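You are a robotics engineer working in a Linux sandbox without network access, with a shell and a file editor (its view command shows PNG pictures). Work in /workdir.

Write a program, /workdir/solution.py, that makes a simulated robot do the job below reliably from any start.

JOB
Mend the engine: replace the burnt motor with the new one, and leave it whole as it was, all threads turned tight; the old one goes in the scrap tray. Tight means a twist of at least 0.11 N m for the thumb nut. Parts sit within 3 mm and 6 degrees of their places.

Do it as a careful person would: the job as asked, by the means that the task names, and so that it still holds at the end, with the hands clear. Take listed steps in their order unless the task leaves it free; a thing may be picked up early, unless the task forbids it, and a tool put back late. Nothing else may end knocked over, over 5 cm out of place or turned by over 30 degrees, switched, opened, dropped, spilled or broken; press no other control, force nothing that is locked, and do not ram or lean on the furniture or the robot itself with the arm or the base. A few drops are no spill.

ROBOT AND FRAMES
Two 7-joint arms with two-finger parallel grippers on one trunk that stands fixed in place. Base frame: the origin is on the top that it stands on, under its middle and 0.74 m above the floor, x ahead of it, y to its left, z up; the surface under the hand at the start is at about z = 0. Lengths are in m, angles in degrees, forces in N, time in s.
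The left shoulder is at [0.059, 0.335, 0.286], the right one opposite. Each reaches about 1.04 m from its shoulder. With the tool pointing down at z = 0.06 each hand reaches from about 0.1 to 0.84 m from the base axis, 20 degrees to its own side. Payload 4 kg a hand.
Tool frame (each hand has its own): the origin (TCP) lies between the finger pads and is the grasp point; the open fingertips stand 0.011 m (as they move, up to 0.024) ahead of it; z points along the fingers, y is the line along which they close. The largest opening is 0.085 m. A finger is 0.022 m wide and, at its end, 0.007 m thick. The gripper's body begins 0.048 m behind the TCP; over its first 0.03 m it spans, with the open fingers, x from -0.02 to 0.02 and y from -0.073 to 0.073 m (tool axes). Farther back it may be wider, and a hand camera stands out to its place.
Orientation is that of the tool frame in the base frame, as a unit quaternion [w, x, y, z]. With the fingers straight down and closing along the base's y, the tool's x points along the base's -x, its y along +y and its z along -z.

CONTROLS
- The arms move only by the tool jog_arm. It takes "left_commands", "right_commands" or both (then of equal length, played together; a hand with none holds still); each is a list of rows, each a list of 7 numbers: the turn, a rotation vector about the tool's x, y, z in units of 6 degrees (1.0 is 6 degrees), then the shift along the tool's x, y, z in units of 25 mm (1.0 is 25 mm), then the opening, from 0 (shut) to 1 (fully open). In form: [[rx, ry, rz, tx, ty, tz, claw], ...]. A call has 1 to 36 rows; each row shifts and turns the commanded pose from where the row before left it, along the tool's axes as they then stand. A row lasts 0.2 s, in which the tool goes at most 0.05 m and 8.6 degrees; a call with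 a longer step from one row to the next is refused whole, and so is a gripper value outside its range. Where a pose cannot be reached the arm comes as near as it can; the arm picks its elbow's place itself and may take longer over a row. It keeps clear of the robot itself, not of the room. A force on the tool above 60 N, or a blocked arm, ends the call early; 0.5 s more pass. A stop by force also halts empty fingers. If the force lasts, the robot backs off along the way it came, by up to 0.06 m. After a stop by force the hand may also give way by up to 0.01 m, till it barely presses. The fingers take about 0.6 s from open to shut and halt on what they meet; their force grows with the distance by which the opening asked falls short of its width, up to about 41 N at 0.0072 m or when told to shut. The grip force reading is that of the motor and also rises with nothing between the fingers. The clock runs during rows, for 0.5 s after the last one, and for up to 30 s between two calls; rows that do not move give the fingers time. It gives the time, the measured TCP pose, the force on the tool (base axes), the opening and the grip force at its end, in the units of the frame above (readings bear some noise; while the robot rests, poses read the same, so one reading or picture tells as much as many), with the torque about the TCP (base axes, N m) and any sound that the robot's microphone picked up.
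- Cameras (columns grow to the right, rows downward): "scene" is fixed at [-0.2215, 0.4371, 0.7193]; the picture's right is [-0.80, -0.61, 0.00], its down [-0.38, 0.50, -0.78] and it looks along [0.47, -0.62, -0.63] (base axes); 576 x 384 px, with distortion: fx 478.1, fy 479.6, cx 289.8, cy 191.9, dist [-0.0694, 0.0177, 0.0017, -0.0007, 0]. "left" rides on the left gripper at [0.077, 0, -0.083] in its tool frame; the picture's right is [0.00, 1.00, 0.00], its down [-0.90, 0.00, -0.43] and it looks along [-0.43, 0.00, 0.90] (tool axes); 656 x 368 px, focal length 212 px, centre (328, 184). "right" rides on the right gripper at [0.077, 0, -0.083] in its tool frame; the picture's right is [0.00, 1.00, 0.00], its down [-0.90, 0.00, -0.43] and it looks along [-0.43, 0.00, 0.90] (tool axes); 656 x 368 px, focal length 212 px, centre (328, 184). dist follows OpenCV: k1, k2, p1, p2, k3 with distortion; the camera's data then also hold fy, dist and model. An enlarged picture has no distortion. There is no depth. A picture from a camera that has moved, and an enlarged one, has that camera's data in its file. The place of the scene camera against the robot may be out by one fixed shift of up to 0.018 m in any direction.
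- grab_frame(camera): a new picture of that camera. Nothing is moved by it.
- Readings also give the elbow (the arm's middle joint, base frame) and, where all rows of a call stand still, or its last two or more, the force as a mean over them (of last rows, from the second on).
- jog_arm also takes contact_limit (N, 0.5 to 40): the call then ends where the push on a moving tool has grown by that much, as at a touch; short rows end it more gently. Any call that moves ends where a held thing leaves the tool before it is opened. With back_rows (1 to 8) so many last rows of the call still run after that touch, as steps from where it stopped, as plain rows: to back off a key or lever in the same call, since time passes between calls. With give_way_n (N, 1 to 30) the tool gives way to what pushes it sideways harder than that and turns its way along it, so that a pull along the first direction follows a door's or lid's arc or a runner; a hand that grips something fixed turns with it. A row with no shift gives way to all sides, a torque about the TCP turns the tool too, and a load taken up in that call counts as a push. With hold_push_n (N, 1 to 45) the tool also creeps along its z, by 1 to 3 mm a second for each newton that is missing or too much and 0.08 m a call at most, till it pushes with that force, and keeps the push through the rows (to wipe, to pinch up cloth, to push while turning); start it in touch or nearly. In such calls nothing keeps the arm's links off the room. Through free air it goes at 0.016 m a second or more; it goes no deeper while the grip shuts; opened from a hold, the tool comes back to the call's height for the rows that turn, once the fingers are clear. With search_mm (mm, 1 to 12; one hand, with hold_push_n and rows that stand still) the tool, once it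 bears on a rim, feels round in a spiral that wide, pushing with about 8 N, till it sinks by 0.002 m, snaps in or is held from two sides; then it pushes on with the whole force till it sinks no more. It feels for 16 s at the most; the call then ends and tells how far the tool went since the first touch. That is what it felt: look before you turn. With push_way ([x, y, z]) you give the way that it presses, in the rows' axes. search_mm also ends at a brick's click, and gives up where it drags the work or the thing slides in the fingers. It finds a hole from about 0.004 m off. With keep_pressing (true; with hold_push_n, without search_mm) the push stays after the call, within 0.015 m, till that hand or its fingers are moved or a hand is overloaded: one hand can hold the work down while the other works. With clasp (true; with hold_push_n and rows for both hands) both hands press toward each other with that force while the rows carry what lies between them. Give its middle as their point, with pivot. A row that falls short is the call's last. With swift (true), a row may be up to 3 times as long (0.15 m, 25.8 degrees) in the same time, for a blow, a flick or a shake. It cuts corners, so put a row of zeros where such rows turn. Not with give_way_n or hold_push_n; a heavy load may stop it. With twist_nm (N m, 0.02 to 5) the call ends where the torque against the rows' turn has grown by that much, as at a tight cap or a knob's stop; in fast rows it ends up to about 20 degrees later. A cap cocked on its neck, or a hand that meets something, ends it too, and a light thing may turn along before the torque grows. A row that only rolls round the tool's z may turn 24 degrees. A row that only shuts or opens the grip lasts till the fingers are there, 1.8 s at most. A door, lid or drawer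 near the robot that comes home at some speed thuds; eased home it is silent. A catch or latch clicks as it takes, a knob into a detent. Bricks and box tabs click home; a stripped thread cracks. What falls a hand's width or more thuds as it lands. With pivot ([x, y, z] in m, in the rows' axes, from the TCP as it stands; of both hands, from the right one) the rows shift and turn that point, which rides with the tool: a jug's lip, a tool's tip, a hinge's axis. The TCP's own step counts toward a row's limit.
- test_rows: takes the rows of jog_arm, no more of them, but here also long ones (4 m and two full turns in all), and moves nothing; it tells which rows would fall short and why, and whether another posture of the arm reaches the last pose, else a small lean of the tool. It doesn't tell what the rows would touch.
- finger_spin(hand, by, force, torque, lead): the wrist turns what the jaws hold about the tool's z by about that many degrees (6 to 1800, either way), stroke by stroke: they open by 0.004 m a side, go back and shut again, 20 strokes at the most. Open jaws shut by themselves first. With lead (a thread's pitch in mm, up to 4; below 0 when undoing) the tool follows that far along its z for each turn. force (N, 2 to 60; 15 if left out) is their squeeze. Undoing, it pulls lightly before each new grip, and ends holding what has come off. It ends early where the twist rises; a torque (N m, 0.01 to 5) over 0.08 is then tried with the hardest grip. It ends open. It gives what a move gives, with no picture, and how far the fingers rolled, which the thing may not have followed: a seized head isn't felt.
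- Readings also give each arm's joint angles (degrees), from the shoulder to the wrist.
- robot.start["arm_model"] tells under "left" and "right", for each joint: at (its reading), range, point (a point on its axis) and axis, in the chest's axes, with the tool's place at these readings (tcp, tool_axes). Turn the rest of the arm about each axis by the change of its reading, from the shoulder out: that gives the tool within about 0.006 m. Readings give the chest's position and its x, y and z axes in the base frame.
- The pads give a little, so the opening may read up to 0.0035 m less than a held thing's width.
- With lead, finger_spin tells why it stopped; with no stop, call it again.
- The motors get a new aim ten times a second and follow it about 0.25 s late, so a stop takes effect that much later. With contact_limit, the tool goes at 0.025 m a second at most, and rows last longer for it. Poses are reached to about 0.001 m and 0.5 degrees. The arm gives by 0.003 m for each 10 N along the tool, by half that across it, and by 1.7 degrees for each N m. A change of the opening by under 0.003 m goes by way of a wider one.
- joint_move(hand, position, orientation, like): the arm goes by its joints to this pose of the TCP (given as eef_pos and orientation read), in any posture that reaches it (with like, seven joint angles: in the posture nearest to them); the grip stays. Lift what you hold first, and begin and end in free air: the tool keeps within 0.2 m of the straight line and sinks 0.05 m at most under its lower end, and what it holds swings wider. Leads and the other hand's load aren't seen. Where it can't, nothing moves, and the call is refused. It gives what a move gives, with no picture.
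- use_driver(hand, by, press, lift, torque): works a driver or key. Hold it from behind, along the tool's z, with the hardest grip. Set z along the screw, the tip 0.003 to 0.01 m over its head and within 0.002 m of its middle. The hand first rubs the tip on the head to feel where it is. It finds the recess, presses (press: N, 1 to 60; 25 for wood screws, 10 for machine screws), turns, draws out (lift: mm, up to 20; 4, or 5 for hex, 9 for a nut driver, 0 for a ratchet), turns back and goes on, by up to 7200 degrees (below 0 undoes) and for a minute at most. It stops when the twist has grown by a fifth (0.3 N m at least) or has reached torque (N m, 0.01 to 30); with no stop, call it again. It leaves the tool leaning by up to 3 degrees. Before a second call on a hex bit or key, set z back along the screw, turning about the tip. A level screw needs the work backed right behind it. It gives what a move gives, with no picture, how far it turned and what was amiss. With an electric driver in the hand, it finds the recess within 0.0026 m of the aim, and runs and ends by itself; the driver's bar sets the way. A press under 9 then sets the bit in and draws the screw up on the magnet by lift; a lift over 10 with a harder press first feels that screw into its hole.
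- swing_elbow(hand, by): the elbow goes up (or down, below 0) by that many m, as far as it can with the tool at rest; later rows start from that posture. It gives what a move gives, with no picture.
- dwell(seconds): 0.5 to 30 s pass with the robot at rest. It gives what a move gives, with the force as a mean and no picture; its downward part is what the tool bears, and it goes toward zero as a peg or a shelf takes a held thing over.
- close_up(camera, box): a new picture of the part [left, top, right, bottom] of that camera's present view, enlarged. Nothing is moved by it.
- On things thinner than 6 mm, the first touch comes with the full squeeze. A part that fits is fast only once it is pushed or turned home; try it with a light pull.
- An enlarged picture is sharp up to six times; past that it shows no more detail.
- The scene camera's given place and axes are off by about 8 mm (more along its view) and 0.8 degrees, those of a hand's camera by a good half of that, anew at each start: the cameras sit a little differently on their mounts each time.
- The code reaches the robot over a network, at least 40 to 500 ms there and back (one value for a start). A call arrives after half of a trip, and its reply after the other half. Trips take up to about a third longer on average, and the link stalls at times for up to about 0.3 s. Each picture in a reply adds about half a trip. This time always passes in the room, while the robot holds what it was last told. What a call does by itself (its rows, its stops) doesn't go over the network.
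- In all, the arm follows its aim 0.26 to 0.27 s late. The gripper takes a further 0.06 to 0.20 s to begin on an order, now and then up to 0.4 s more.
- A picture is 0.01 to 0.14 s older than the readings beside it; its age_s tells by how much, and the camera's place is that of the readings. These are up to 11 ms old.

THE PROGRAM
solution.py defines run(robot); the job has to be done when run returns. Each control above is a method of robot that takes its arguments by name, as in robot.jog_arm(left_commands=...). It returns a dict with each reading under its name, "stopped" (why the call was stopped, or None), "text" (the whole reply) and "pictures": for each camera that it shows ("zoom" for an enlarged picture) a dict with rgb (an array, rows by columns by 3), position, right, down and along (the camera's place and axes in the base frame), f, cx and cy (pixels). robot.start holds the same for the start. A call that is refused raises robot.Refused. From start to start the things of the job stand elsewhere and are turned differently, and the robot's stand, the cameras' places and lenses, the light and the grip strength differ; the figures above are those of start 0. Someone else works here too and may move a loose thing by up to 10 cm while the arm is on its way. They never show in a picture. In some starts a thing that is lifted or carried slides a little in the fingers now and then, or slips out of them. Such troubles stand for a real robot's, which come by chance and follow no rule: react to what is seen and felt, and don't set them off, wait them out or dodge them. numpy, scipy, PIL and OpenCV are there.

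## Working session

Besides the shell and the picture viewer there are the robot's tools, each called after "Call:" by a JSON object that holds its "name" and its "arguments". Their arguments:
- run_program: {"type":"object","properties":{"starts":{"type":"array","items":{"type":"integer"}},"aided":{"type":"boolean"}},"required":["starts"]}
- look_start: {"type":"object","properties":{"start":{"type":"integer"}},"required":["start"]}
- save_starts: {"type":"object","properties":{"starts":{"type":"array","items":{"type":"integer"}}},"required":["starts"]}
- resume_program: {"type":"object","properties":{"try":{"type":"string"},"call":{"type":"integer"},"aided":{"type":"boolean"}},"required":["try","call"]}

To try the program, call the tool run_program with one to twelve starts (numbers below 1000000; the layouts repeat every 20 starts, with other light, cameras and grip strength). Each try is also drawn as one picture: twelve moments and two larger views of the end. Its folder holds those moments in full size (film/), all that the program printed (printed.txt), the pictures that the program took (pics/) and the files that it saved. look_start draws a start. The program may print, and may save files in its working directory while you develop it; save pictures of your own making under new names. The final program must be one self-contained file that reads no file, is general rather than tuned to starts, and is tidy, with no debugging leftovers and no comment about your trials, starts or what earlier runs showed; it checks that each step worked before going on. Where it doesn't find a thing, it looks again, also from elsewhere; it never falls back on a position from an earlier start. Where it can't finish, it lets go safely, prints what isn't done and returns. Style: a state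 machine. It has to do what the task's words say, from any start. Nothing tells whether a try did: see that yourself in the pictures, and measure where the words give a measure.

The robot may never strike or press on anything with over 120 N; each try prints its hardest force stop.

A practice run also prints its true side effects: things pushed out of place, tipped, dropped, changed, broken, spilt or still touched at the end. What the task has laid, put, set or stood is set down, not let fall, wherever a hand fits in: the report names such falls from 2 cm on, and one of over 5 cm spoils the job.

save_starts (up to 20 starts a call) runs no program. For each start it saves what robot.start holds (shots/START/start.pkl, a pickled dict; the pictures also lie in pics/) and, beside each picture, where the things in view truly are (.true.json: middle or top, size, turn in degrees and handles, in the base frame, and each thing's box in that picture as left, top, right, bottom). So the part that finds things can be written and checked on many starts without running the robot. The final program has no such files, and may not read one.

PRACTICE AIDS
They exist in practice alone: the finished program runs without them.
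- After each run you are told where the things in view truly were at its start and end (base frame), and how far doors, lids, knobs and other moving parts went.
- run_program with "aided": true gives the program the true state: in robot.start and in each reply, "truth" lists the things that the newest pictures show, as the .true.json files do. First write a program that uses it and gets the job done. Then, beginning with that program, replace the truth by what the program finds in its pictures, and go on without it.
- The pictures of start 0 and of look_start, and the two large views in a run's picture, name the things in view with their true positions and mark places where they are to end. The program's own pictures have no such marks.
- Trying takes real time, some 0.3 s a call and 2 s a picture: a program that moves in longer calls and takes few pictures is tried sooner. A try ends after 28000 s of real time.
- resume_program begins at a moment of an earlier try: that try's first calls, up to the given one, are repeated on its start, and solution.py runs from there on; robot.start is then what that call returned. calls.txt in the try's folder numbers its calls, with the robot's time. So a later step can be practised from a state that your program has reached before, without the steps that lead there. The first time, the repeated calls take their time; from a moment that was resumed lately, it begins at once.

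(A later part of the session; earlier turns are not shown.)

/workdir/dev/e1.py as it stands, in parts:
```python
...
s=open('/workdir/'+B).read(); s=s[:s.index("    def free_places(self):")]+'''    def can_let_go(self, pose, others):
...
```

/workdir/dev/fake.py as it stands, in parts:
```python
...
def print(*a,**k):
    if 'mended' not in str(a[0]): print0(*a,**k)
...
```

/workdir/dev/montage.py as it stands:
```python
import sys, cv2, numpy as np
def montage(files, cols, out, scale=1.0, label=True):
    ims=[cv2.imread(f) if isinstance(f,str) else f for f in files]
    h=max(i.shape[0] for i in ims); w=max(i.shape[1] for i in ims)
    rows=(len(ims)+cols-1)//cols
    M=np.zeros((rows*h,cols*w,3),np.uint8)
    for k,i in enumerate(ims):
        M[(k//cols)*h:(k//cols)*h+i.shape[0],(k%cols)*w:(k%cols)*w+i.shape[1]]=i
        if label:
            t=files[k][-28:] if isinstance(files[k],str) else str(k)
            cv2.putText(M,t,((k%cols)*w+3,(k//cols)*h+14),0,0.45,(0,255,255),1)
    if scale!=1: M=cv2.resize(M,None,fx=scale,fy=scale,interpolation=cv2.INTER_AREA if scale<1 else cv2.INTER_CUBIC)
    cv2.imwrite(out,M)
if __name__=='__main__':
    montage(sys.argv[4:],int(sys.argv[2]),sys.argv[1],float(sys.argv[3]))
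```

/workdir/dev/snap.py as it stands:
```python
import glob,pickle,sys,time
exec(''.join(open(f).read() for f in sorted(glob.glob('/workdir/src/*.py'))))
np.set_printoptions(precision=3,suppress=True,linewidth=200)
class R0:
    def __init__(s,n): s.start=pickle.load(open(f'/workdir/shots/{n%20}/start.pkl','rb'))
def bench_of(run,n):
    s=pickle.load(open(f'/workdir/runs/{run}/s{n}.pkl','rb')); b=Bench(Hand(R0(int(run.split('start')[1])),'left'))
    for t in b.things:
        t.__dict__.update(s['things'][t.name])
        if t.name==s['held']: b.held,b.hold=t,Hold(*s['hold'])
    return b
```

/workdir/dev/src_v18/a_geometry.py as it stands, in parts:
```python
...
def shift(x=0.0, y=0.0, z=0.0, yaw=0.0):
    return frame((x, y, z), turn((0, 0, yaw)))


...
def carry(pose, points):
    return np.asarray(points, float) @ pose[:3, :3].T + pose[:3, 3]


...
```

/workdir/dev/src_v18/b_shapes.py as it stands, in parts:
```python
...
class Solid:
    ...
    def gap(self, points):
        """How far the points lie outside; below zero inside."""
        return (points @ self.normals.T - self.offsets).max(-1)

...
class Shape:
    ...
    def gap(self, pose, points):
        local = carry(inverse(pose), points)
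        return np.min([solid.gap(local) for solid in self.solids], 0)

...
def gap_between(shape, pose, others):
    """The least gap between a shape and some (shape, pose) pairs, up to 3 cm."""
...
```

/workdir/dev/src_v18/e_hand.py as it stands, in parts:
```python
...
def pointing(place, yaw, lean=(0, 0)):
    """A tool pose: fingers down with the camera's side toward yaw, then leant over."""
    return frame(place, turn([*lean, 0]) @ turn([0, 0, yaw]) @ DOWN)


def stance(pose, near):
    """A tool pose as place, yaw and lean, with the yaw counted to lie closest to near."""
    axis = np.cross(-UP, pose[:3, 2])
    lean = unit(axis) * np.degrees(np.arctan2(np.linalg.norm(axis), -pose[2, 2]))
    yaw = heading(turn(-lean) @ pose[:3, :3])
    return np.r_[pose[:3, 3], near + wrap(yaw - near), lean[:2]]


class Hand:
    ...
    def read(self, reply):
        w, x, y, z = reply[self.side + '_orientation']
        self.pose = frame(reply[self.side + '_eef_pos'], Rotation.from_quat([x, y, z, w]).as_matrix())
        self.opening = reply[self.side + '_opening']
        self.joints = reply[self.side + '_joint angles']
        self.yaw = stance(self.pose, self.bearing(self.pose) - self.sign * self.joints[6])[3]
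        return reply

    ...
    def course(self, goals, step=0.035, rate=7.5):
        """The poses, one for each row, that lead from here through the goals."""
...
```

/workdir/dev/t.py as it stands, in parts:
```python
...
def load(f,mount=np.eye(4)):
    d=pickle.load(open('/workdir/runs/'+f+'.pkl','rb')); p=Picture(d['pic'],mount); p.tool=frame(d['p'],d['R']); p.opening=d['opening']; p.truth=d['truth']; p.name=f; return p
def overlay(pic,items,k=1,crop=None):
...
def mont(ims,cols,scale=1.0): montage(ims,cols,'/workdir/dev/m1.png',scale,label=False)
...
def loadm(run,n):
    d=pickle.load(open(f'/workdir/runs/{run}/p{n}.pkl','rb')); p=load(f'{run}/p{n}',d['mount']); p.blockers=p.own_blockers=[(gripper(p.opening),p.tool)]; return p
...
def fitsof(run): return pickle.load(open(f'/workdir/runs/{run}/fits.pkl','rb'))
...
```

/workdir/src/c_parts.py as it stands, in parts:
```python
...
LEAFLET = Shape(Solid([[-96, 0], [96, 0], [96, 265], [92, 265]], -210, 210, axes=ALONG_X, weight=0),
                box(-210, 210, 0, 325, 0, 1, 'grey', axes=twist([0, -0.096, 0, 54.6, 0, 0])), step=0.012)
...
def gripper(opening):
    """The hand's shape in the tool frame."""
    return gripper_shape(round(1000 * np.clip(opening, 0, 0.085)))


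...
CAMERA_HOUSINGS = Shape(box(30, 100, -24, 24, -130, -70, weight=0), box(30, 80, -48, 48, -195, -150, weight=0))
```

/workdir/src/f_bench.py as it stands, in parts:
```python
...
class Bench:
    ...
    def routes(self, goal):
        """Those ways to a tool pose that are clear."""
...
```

```bash
cd /workdir && grep -A9 "^FIND new motor" runs/019_start22/log.txt | head -16 | cut -c1-200; echo; awk '/#3[0-9] /,/#77 /' runs/019_start35/log.txt | grep -v " 1r " | head -30 | cut -c1-200; python3 - <<'E'
import sys; sys.path.insert(0,'dev')
from t import *
ims=[]
for r,ns in (('019_start22',(30,34)),('019_start35',(35,77))):
  for n in ns:
    p=loadm(r,n); ims.append(overlay(p,[]))
mont(ims,2)
E
```

```text
FIND new motor #18 t 31.9
    #21 36.2 l 11r w85  at [230.1  99.5 237.5] [-89.8   0.   -0.2] f[-0.4, -0.6, 0.0] tz0.0 o85.3 q[33, 3, -21, 118, 1, 60, 35] 
  FIT locate new motor pics [22] n 892992 marks [0.55, 0.51, 0.46, 0.44] [288.5 147.7  11.9] yaw 74.1 tilt 90.0 | ERR [ 1.5  0.7 -0.1] true yaw 74.0 tilt 90 cpu 11.7
    #25 50.4 l 4r w85  at [238.4 148.3 123.1] [-89.8   0.2   0.2] f[0.1, -0.7, -0.4] tz0.02 o85.3 q[30, 13, -18, 135, 7, 33, 36] 
    #29 53.1 l 3r w85  at [338.7 146.9 122.6] [-89.8   0.2   0. ] f[-0.5, -0.9, -0.7] tz-0.01 o85.3 q[22, 21, -14, 122, 8, 38, 48] 
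  FIT locate new motor pics [26, 30] n 14016 marks [0.54, 0.46, 0.46, 0.45] [287.5 147.9  10.6] yaw 74.4 tilt 95.0 | ERR [ 0.5  0.9 -1.4] true yaw 74.0 tilt 90 cpu 1.7
PICK new motor #30 t 53.1
    #33 59.3 l 15r w80  at [345.4 131.3  91.8] [-14.9   8.6  33.4] f[-0.4, -0.3, 1.3] tz-0.01 o80.4 q[30, 46, 4, 92, -10, 77, -6] 
  FIT confirm new motor pics [34] n 328 marks [0.68, 0.67, 0.67] [286.7 147.4  11.8] yaw 73.9 tilt 90.1 | ERR [-0.3  0.4 -0.2] true yaw 74.0 tilt 90 cpu 0.2
    #35 64.2 l 18r w80 {'contact_limit': 6} at [293.9 145.8  21.4] [-15.7  10.   34.2] f[0.0, 0.0, -0.1] tz-0.04 o80.4 q[32, 51, 4, 102, -12, 63, -5] 

  FIT locate new motor pics [26, 31] n 14016 marks [0.64, 0.64, 0.55, 0.51] [123.1 186.8  22.9] yaw 18.3 tilt 0.2 | ERR [ 0.1 -0.2  0.9] true yaw 18.0 tilt 0 cpu 1.5
UNSCREW front nut #31 t 51.3
    #33 61.1 l 36r w38  at [178.  -21.7 178.9] [-162.4    0.    -0.1] f[0.0, -0.6, -0.3] tz0.01 o38.5 q[22, 55, -93, 110, 56, 81, 32] 
    #34 63.9 l 11r w38  at [180.6 -79.6 176.5] [-243.5   -0.1   -0.1] f[-0.1, -0.1, 0.4] tz0.02 o38.5 q[31, 69, -102, 100, 68, 97, 109] 
  FIT confirm front nut pics [35] n 110 marks [0.61, 0.61, 0.61] [180.6 -78.7 114. ] yaw -89.7 tilt 0.0 | ERR [0.6 0.3 0. ] true yaw -90.0 tilt 0 cpu 0.2
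    #36 66.6 l 9r w38 {'contact_limit': 6} at [180.3 -78.6 132.7] [-243.3   -0.1   -0.1] f[-0.5, -0.1, -0.2] tz0.0 o38.5 q[31, 72, -98, 104, 71, 93, 107] 
    #38 72.9 l 17r w15  at [180.3 -78.6 132.5] [-263.2    0.    -0. ] f[0.0, 1.0, -0.8] tz0.02 o22.0 q[115, 42, 67, 107, -45, 62, -127] 
    #40 79.3 l 16r w31  at [180.3 -78.6 133.2] [-244.    -0.1    0.3] f[-0.5, -1.0, -0.6] tz-0.02 o30.8 q[31, 54, -76, 104, 56, 71, 120] 
    #42 86.3 l 17r w15  at [179.9 -78.4 133.2] [-263.7    0.    -0. ] f[-0.1, 0.8, 1.9] tz-0.01 o21.1 q[116, 43, 68, 107, -45, 63, -126] 
    #44 92.7 l 16r w31  at [181.4 -78.6 133.2] [-243.8    0.1    0.4] f[0.0, 0.2, -0.3] tz-0.02 o31.4 q[30, 57, -80, 104, 59, 75, 117] 
    #46 99.7 l 17r w15  at [180.7 -78.5 132.8] [-263.4    0.2    0. ] f[-1.5, 1.7, 2.8] tz-0.02 o21.4 q[116, 43, 68, 107, -45, 63, -126] 
    #48 106.6 l 16r w31  at [180.6 -78.1 132. ] [-243.8    0.1    0.1] f[0.0, 0.3, -0.5] tz0.03 o31.4 q[30, 60, -84, 104, 61, 78, 115] 
    #51 113.9 l 17r w15  at [180.  -78.2 134.6] [-263.1   -0.2   -0. ] f[-0.5, 0.6, 0.0] tz0.02 o21.5 q[116, 43, 68, 107, -45, 63, -127] 
    #53 120.4 l 16r w31  at [181.5 -79.4 135.6] [-243.6    0.1    0.2] f[-0.1, -0.5, -0.3] tz0.0 o30.9 q[30, 58, -82, 103, 60, 77, 116] 
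    #57 128.6 l 17r w15  at [179.9 -79.1 135.1] [-263.2   -0.1   -0.1] f[0.8, -1.4, 1.9] tz0.01 o22.0 q[116, 42, 68, 107, -44, 62, -127] 
    #59 135.5 l 16r w31  at [181.2 -79.8 135.9] [-244.     0.1    0.4] f[-0.2, 0.0, -0.4] tz0.0 o30.5 q[30, 59, -83, 103, 60, 77, 116] 
    #64 144.6 l 17r w15  at [180.4 -79.2 137.4] [-263.2    0.    -0. ] f[-1.6, 0.0, 2.2] tz0.0 o21.2 q[116, 43, 69, 106, -45, 64, -127] 
    #66 151.3 l 16r w31  at [182.7 -78.5 136.6] [-243.3   -0.1    0.6] f[0.2, -0.7, 0.2] tz-0.01 o31.0 q[30, 54, -77, 103, 56, 72, 120] 
    #70 161.6 l 17r w15  at [180.1 -78.9 136.7] [-263.8   -0.1   -0.3] f[0.1, 0.4, -0.6] tz0.03 o21.8 q[116, 43, 69, 107, -45, 63, -126] 
    #72 164.9 l 7r w0 {'contact_limit': 3.5} at [180.1 -78.5 144.2] [-263.8   -0.1   -0.3] f[0.3, 0.4, -0.5] tz0.01 o21.8 q[117, 42, 69, 106, -44, 64, -127] 
    #73 165.9 l 2r w0 {'contact_limit': 7} at [180.6 -79.  154.4] [-263.8   -0.1   -0.3] f[1.1, -0.6, 0.1] tz0.05 o21.8 q[117, 41, 70, 106, -43, 65, -128] 
LAY_ASIDE front nut #73 t 165.9
    #76 173.2 l 28r w0  at [467.8 328.7  58.4] [-89.5  -0.    0.5] f[0.8, -0.4, -0.1] tz0.02 o21.8 q[7, 35, 9, 113, -10, 34, 99] 
  FIT check_hold front nut pics [77] n 1 marks [0.5] [467.7 329.   41.2] yaw -89.5 tilt 0.2 | ERR [ 0.7 -0.   0.2] true yaw -70.0 tilt 0 cpu 0.1
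  FIT check_hold front nut pics [77] n 1431 marks [0.39, 0.38, 0.36] [467.7 340.5  29.8] yaw -89.6 tilt 9.1 | ERR [  0.7  11.5 -11.2] true yaw -70.0 tilt 0 cpu 0.1
  HELD front nut stayed True ready True | was [467.8 328.7  41.2] yaw -89.5 tilt 0.2 | ERR [ 0.8 -0.3  0.2] true yaw -70.0 tilt 0 | now  ERR [ 0.7 -0.   0.2] tr
    #78 175.3 l 6r w0 {'contact_limit': 5} at [467.8 329.8  32.8] [-89.5  -0.    0.5] f[-0.1, -0.4, 0.0] tz0.01 o21.8 q[6, 38, 8, 113, -10, 30, 99] 
    #79 177.0 l 10r w0 {'contact_limit': 4} at [469.2 330.3  25.6] [-89.5   0.1   0.6] f[0.1, 0.6, 0.8] tz-0.01 o21.8 q[5, 39, 8, 113, -10, 29, 99] stopped in row 5 (left hand): the force on the tool 
    #81 182.0 l 17r w38 {'contact_limit': 7} at [469.7 330.  110.3] [-89.5   0.1   0.6] f[1.0, -0.2, -0.2] tz0.01 o38.5 q[7, 29, 10, 110, -7, 42, 96] 
  FIT confirm front nut pics [82] n 110 marks [0.73, 0.73, 0.73] [469.2 331.3   8. ] yaw -89.3 tilt 0.0 | ERR [ 0.2  0.3 -0. ] true yaw -70.0 tilt 0 cpu 0.1
```

View /workdir/runs/019_start35/film.png

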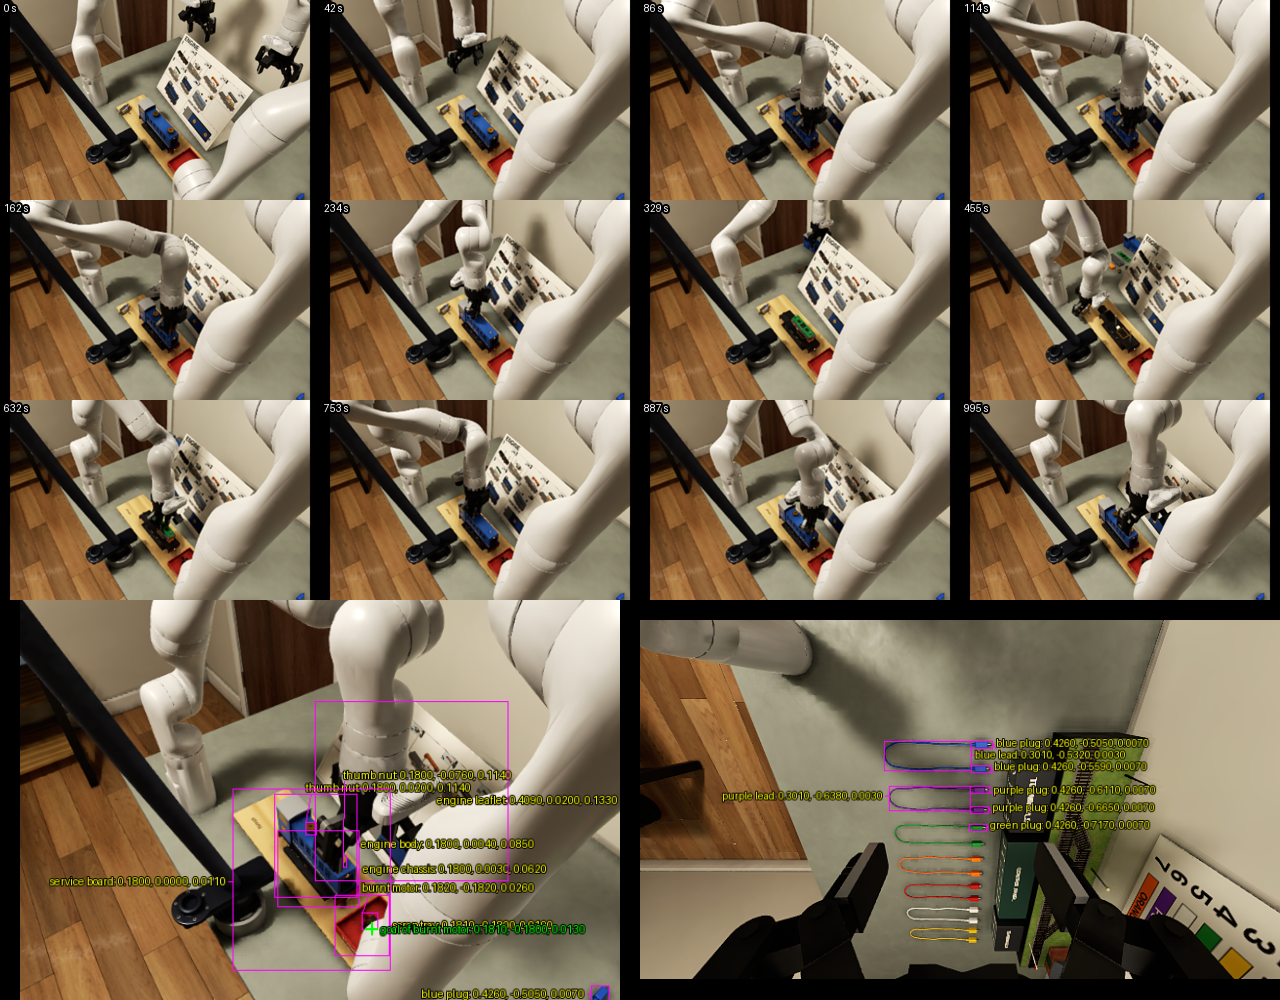

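```bash
cd /workdir && python3 - <<'E'
exec(open('/workdir/dev/snap.py').read())
sys.path.insert(0,'dev')
def leaf(c,yaw): return shift(c[0],c[1],0,yaw)
b=bench_of('019_start22',30); h=b.hand
h.pose=pointing((.3387,.1469,.1226),-89.8); h.yaw=-89.8; h.opening=h.width=.08
goal=pointing((.3454,.1313,.0918),-14.9,(8.6,33.4)); L=leaf((.469,-.014),-107)
r=next(b.routes(goal)); print([stance(p,0) for p in r])
for p in h.course(r): print(stance(p,0), *['%.1f'%(1000*gap_between(s,p,[(LEAFLET,l)])) for l in (L,b.leaflet.pose) for s in (gripper(.08),CAMERA_HOUSINGS)])
b=bench_of('019_start35',73); h=b.hand
h.pose=pointing((.1806,-.079,.1544),-263.8); h.yaw=-263.8; h.opening=.022; h.width=0
goal=pointing((.4678,.3287,.0584),-89.5); L=leaf((.407,.021),-97)
r=next(b.routes(goal)); print([stance(p,0) for p in r])
for p in h.course(r): print(stance(p,0), *['%.1f'%(1000*(min(LEAFLET.gap(l,carry(p,s.points)).min(),s.gap(p,carry(l,LEAFLET.points)).min()))) for l in (L,b.leaflet.pose) for s in (gripper(.022),CAMERA_HOUSINGS)])
E
python3 - <<'E'
import sys; sys.path.insert(0,'/workdir/dev')
from t import *
ims=[]
for r,n in (('019_start22',5),('019_start35',4),('019_start38',6),('019_start29',4)):
    f=[f for f in fitsof(r) if f['name']=='leaflet'][-1]; p=loadm(r,n); p.pose=p.given@pickle.load(open(sorted(glob.glob(f'/workdir/runs/{r}/s*.pkl'))[0],'rb'))['mount']
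    t=[t for t in p.truth if t['name']=='engine leaflet'][0]; print(t['size'] if 'size' in t else t)
    ims.append(overlay(p,[(LEAFLET,shift(*t['centre'][:2],0,t['yaw']))],1.4))
mont(ims,2)
E
```

```text
[array([  0.345,   0.131,   0.092, -14.9  ,   8.6  ,  33.4  ])]
[  0.339   0.146   0.121 -84.807   0.573   2.227] 30.0 30.0 30.0 30.0
[  0.34    0.145   0.118 -79.813   1.147   4.453] 30.0 30.0 30.0 30.0
[  0.34    0.144   0.116 -74.82    1.72    6.68 ] 30.0 30.0 30.0 30.0
[  0.34    0.143   0.114 -69.827   2.293   8.907] 30.0 30.0 30.0 30.0
[  0.341   0.142   0.112 -64.833   2.867  11.133] 30.0 30.0 30.0 30.0
[  0.341   0.141   0.11  -59.84    3.44   13.36 ] 30.0 30.0 30.0 30.0
[  0.342   0.14    0.108 -54.847   4.013  15.587] 30.0 30.0 30.0 30.0
[  0.342   0.139   0.106 -49.853   4.587  17.813] 30.0 30.0 30.0 30.0
[  0.343   0.138   0.104 -44.86    5.16   20.04 ] 30.0 30.0 30.0 30.0
[  0.343   0.137   0.102 -39.867   5.733  22.267] 30.0 29.9 30.0 30.0
[  0.344   0.135   0.1   -34.873   6.307  24.493] 30.0 23.5 30.0 26.1
[  0.344   0.134   0.098 -29.88    6.88   26.72 ] 30.0 17.9 30.0 20.5
[  0.345   0.133   0.096 -24.887   7.453  28.947] 30.0 13.3 30.0 15.8
[  0.345   0.132   0.094 -19.893   8.027  31.173] 30.0 9.6 30.0 12.0
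[  0.345   0.131   0.092 -14.9     8.6    33.4  ] 30.0 5.4 30.0 8.2
[array([  0.468,   0.329,   0.154, -89.5  ,   0.   ,  -0.   ]), array([  0.468,   0.329,   0.058, -89.5  ,   0.   ,  -0.   ])]
[  0.193  -0.062   0.154 103.463   0.     -0.   ] 115.7 176.2 121.8 180.3
[  0.205  -0.045   0.154 110.725   0.     -0.   ] 108.3 191.4 108.0 192.7
[  0.217  -0.028   0.154 117.987   0.     -0.   ] 108.1 184.7 108.1 184.8
[  0.228  -0.011   0.154 125.25    0.     -0.   ] 107.5 177.0 107.9 181.7
[  0.24    0.006   0.154 132.513   0.     -0.   ] 107.8 178.3 108.5 178.1
[  0.252   0.023   0.154 139.775   0.     -0.   ] 105.6 178.6 107.2 178.2
[  0.264   0.04    0.154 147.038   0.     -0.   ] 98.8 180.9 100.7 183.1
[  0.276   0.057   0.154 154.3     0.     -0.   ] 92.1 174.4 93.9 170.8
[  0.288   0.074   0.154 161.562   0.     -0.   ] 85.6 148.7 87.3 144.3
[  0.3     0.091   0.154 168.825   0.     -0.   ] 79.4 135.4 80.8 130.6
[  0.312   0.108   0.154 176.087   0.     -0.   ] 71.7 119.7 73.3 119.5
[   0.324    0.125    0.154 -176.65     0.      -0.   ] 61.9 121.8 63.3 121.7
[   0.336    0.142    0.154 -169.388    0.      -0.   ] 52.3 119.7 53.6 119.2
[   0.348    0.159    0.154 -162.125    0.      -0.   ] 43.0 117.4 44.0 116.1
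[   0.36     0.176    0.154 -154.863    0.      -0.   ] 33.8 110.3 34.7 108.5
[   0.372    0.193    0.154 -147.6      0.      -0.   ] 25.0 98.7 25.6 96.2
[   0.384    0.21     0.154 -140.337    0.      -0.   ] 16.4 82.7 16.8 81.3
[   0.396    0.227    0.154 -133.075    0.      -0.   ] 8.0 67.2 7.0 63.9
[   0.408    0.244    0.154 -125.812    0.      -0.   ] 4.3 47.7 6.0 44.1
[   0.42     0.261    0.154 -118.55     0.      -0.   ] 4.2 37.1 6.8 39.3
[   0.432    0.278    0.154 -111.287    0.      -0.   ] 14.6 34.6 13.9 33.9
[   0.444    0.295    0.154 -104.025    0.      -0.   ] 28.1 25.1 32.2 26.1
[  0.456   0.312   0.154 -96.762   0.     -0.   ] 42.2 15.7 46.3 15.0
[  0.468   0.329   0.154 -89.5     0.     -0.   ] 56.2 6.5 60.6 9.9
[  0.468   0.329   0.122 -89.5     0.     -0.   ] 56.2 3.9 60.6 7.5
[  0.468   0.329   0.09  -89.5     0.     -0.   ] 56.2 1.2 60.6 5.2
[  0.468   0.329   0.058 -89.5     0.     -0.   ] 56.2 0.5 60.6 5.0
[0.42, 0.193, 0.265]
[0.42, 0.193, 0.265]
[0.42, 0.193, 0.265]
[0.42, 0.193, 0.265]
```

View /workdir/dev/m1.png

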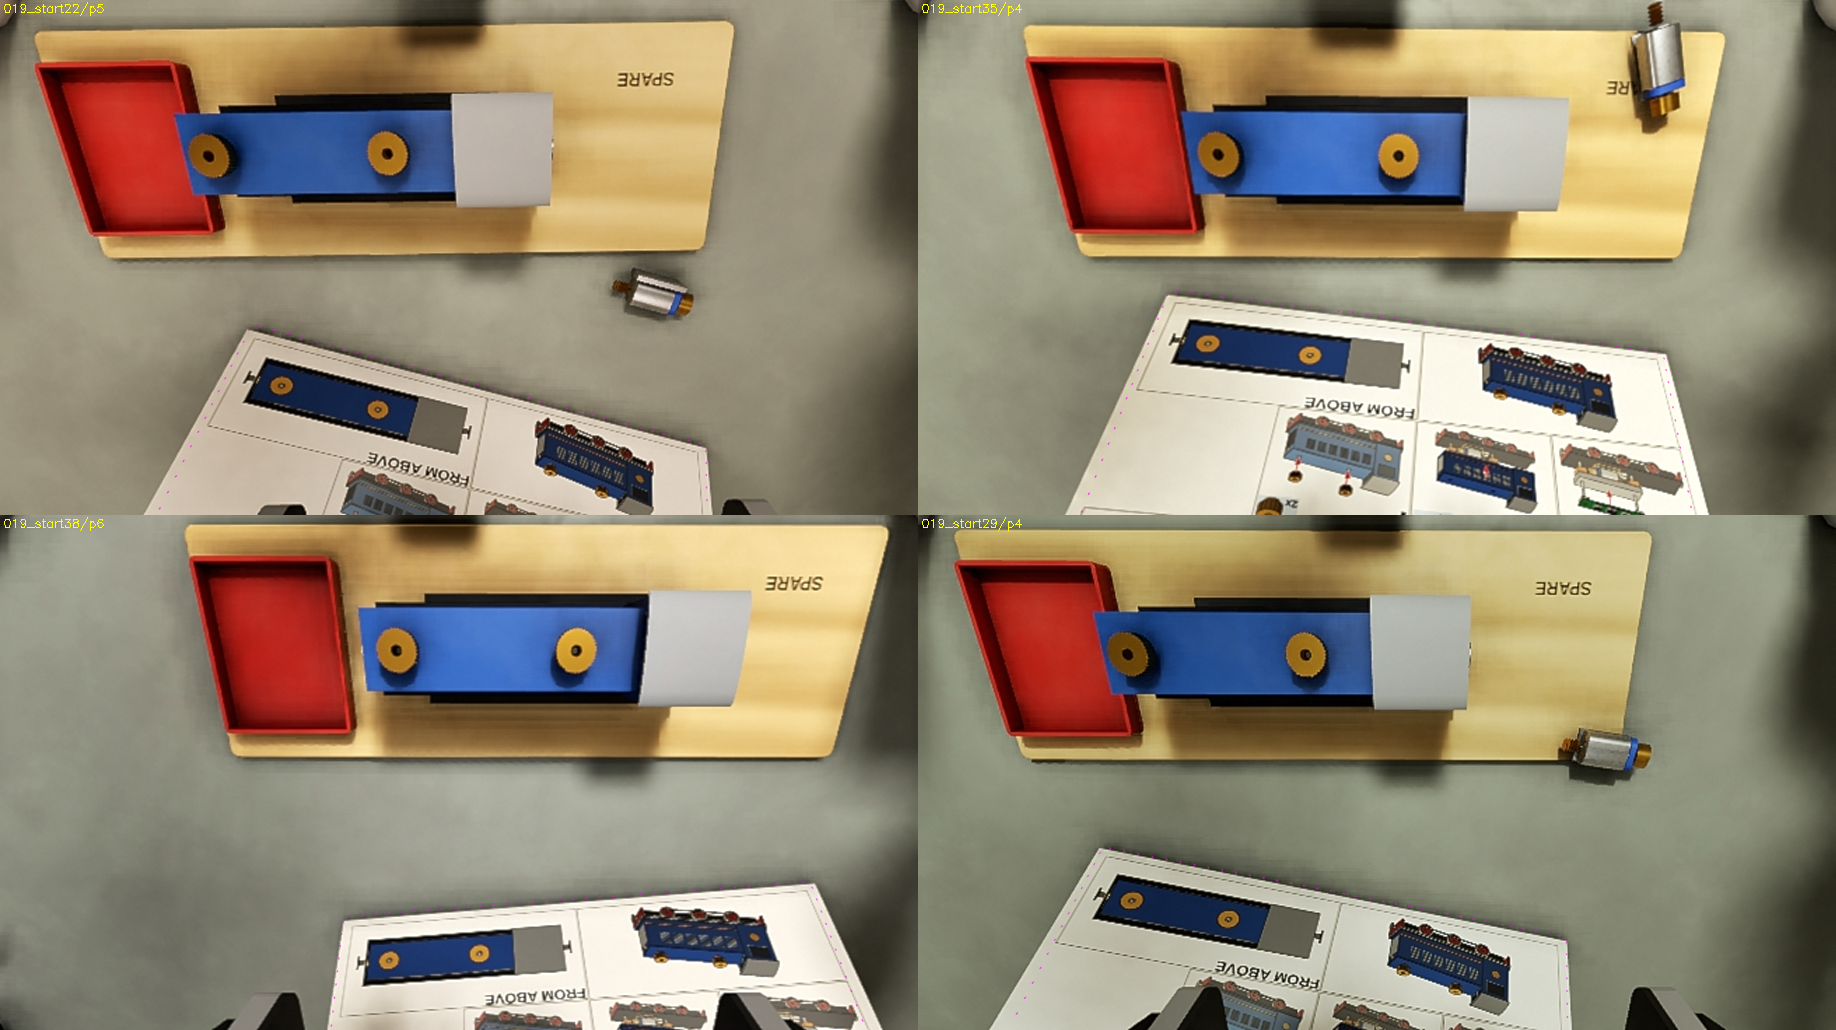

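```bash
cd /workdir && wc -l src/*.py && cat src/a_geometry.py src/e_hand.py
```

```text
   90 src/a_geometry.py
  165 src/b_shapes.py
   89 src/c_parts.py
  279 src/d_vision.py
  157 src/e_hand.py
  371 src/f_bench.py
  253 src/g_sight.py
  444 src/h_job.py
 1848 total
"""Replaces the burnt motor of a model engine with the new one.

The left hand does the work and finds everything with its own camera, by
matching simple 3-D shapes of the parts to the pictures.  Lengths are in
metres and angles in degrees; a pose is a 4 x 4 matrix in the base frame.
"""
from collections import Counter, namedtuple
from contextlib import suppress
from enum import Enum, auto
from functools import lru_cache
from itertools import islice, product

import cv2
import numpy as np
from scipy.optimize import least_squares
from scipy.spatial import cKDTree
from scipy.spatial.transform import Rotation

UP = np.array([0.0, 0.0, 1.0])


class Trouble(Exception):
    """A step did not work out."""


class NoView(Trouble):
    """The camera cannot be brought to see a place."""


# ---------------------------------------------------------------- geometry

def turn(vector):
    return Rotation.from_rotvec(np.radians(np.asarray(vector, float))).as_matrix()


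def turn_of(matrix):
    return np.degrees(Rotation.from_matrix(matrix).as_rotvec())


def frame(place=(0, 0, 0), axes=np.eye(3)):
    pose = np.eye(4)
    pose[:3, :3], pose[:3, 3] = axes, place
    return pose


def shift(x=0.0, y=0.0, z=0.0, yaw=0.0):
    return frame((x, y, z), turn((0, 0, yaw)))


def raised(pose, height):
    return shift(z=height) @ pose


def twist(step):
    return frame(step[:3], turn(step[3:]))


def inverse(pose):
    return frame(-pose[:3, :3].T @ pose[:3, 3], pose[:3, :3].T)


def carry(pose, points):
    return np.asarray(points, float) @ pose[:3, :3].T + pose[:3, 3]


def heading(pose):
    return np.degrees(np.arctan2(pose[1, 0], pose[0, 0]))


def tilt(pose):
    return np.degrees(np.arccos(np.clip(pose[2, 2], -1, 1)))


def wrap(angle):
    return (angle + 180) % 360 - 180


def apart(a, b):
    """The distance and the angle between two poses."""
    step = inverse(a) @ b
    return np.linalg.norm(step[:3, 3]), np.linalg.norm(turn_of(step[:3, :3]))


def count_near(pose, poses, distance):
    return sum(apart(pose, other)[0] < distance and apart(pose, other)[1] < 8 for other in poses)


def unit(vectors):
    return vectors / np.maximum(np.linalg.norm(vectors, axis=-1, keepdims=True), 1e-12)



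# -------------------------------------------------------------------- hand

WIDEST = 0.085
PITCH = 0.0008
DOWN = np.diag([1.0, -1.0, -1.0])


def pointing(place, yaw, lean=(0, 0)):
    """A tool pose: fingers down with the camera's side toward yaw, then leant over."""
    return frame(place, turn([*lean, 0]) @ turn([0, 0, yaw]) @ DOWN)


def stance(pose, near):
    """A tool pose as place, yaw and lean, with the yaw counted to lie closest to near."""
    axis = np.cross(-UP, pose[:3, 2])
    lean = unit(axis) * np.degrees(np.arctan2(np.linalg.norm(axis), -pose[2, 2]))
    yaw = heading(turn(-lean) @ pose[:3, :3])
    return np.r_[pose[:3, 3], near + wrap(yaw - near), lean[:2]]


class Hand:
    """One arm and its gripper."""

    def __init__(self, robot, side):
        self.robot, self.side = robot, side
        self.sign = 1 if side == 'left' else -1
        self.shoulder = np.array([0.06, 0.33 * self.sign, 0.286])
        self.read(robot.start)
        self.width = min(self.opening, WIDEST)

    def read(self, reply):
        w, x, y, z = reply[self.side + '_orientation']
        self.pose = frame(reply[self.side + '_eef_pos'], Rotation.from_quat([x, y, z, w]).as_matrix())
        self.opening = reply[self.side + '_opening']
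        self.joints = reply[self.side + '_joint angles']
        self.yaw = stance(self.pose, self.bearing(self.pose) - self.sign * self.joints[6])[3]
        return reply

    def to_wrist(self, pose):
        return carry(pose, (0, 0, -0.31)) - self.shoulder

    def bearing(self, pose):
        """The yaw at which the wrist is in the middle of its range."""
        x, y, _ = self.to_wrist(pose)
        return np.degrees(np.arctan2(y, x))

    def in_range(self, pose):
        return 0.255 < np.linalg.norm(self.to_wrist(pose)) < 0.715

    def handy(self, pose):
        """Whether the arm comes to a pose with its elbow up and its wrist not wound too far."""
        *_, yaw, lean_x, lean_y = stance(pose, 0)
        return self.in_range(pose) and abs(wrap(yaw - self.bearing(pose))) < 166 - np.hypot(lean_x, lean_y)

    def course(self, goals, step=0.035, rate=7.5):
        """The poses, one for each row, that lead from here through the goals."""
        poses, here = [], stance(self.pose, self.yaw)
        for goal in goals:
            there = stance(goal, here[3])
            if abs(there[3] - self.bearing(goal)) > 183:
                there = stance(goal, self.bearing(goal))
            way = there - here
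            count = max(np.linalg.norm(way[:3]) / step, (abs(way[3]) + np.hypot(*way[4:])) / rate)
            stops = np.linspace(here, there, 2 + int(count - 1e-6))[1:]
            poses += [pointing(stop[:3], stop[3], stop[4:]) for stop in stops]
            here = there
        return poses

    def row(self, rotation=(0, 0, 0), move=(0, 0, 0)):
        return [*(float(v) / 6 for v in rotation), *(float(v) / 0.025 for v in move),
                float(np.clip(self.width / WIDEST, 0, 1))]

    def rows(self, poses):
        steps = [inverse(a) @ b for a, b in zip([self.pose, *poses], poses)]
        return [self.row(turn_of(step[:3, :3]), step[:3, 3]) for step in steps]

    def call(self, control, **arguments):
        try:
            return getattr(self.robot, control)(**arguments)
        except self.robot.Refused as refusal:
            raise Trouble(f'{control} was refused: {refusal}') from None

    def play(self, rows, **options):
        """Runs rows; gives the reason if they were stopped."""
        return self.read(self.call('jog_arm', **{self.side + '_commands': rows}, **options))['stopped']

    def go(self, *goals, step=0.035, **options):
        """Moves through the goals; gives the reason if the move was stopped."""
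        while goals:
            poses = self.course(goals, step * 1.001, 7.51)
            stopped = self.play(self.rows(poses[:36]), **options)
            if stopped:
                return stopped
            goals = poses[36:]
        return None

    def reach(self, *goals, **options):
        """Moves through the goals and makes sure of having come to the last."""
        for _ in range(2):
            stopped = self.go(*goals, **options)
            distance, angle = apart(self.pose, goals[-1])
            if distance < 0.003 and angle < 1.5:
                return
            if stopped or distance > 0.03:
                break
            goals = goals[-1:]
        raise Trouble(f'the hand did not get there ({stopped or "out of reach"})')

    def settle(self, goal, within=0.0007):
        for _ in range(4):
            distance, angle = apart(self.pose, goal)
            if distance < within and angle < 0.7:
                return
            self.go(goal)

    def can_reach(self, *goals):
        rows = self.rows(self.course(goals, 0.08, 20))
        return 'every row is in reach' in self.call('test_rows', **{self.side + '_commands': rows})['text']

    def contorted(self):
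        """Whether the upper arm has got twisted round, which narrows the shoulder's range."""
        return abs(self.joints[2]) > 110

    def untwisting_pose(self):
        """A pose at which the upper arm stands upright, so that it can twist with the tool at rest."""
        bearing = self.bearing(self.pose)
        place = self.shoulder + turn((0, 0, bearing))[:, 0] * 0.29
        return pointing((*place[:2], 0.28), bearing)

    def untwist(self):
        x, y, z, w = Rotation.from_matrix(self.pose[:3, :3]).as_quat()
        self.read(self.call('joint_move', hand=self.side, position=self.pose[:3, 3].tolist(),
                            orientation=[w, x, y, z], like=[-self.bearing(self.pose), 2, 0, 110, 0, 68, 0]))

    def grip(self, width):
        self.width = min(width, WIDEST)
        self.play([self.row()])

    def roll(self, angle, rate, lead=0.0, **options):
        """Rolls about the tool's z, following a thread; gives the angle that it went."""
        count = 1 + int(abs(angle) / rate - 1e-6)
        before = self.yaw
        self.play([self.row((0, 0, angle / count), (0, 0, lead * angle / 360 / count))] * count, **options)
        return abs(self.yaw - before)

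    def feel_in(self):
        """Presses lightly and feels round for the place where the load sinks in."""
        self.play([self.row()] * 2, hold_push_n=8, search_mm=3)

    def tighten(self, torque):
        """Turns what lies between the fingers till it takes the torque; tells whether it did."""
        reply = self.read(self.call('finger_spin', hand=self.side, by=120, force=20, torque=torque,
                                    lead=1000 * PITCH))
        self.width = min(self.opening, WIDEST)
        return 'rose to the torque' in reply['text']
```

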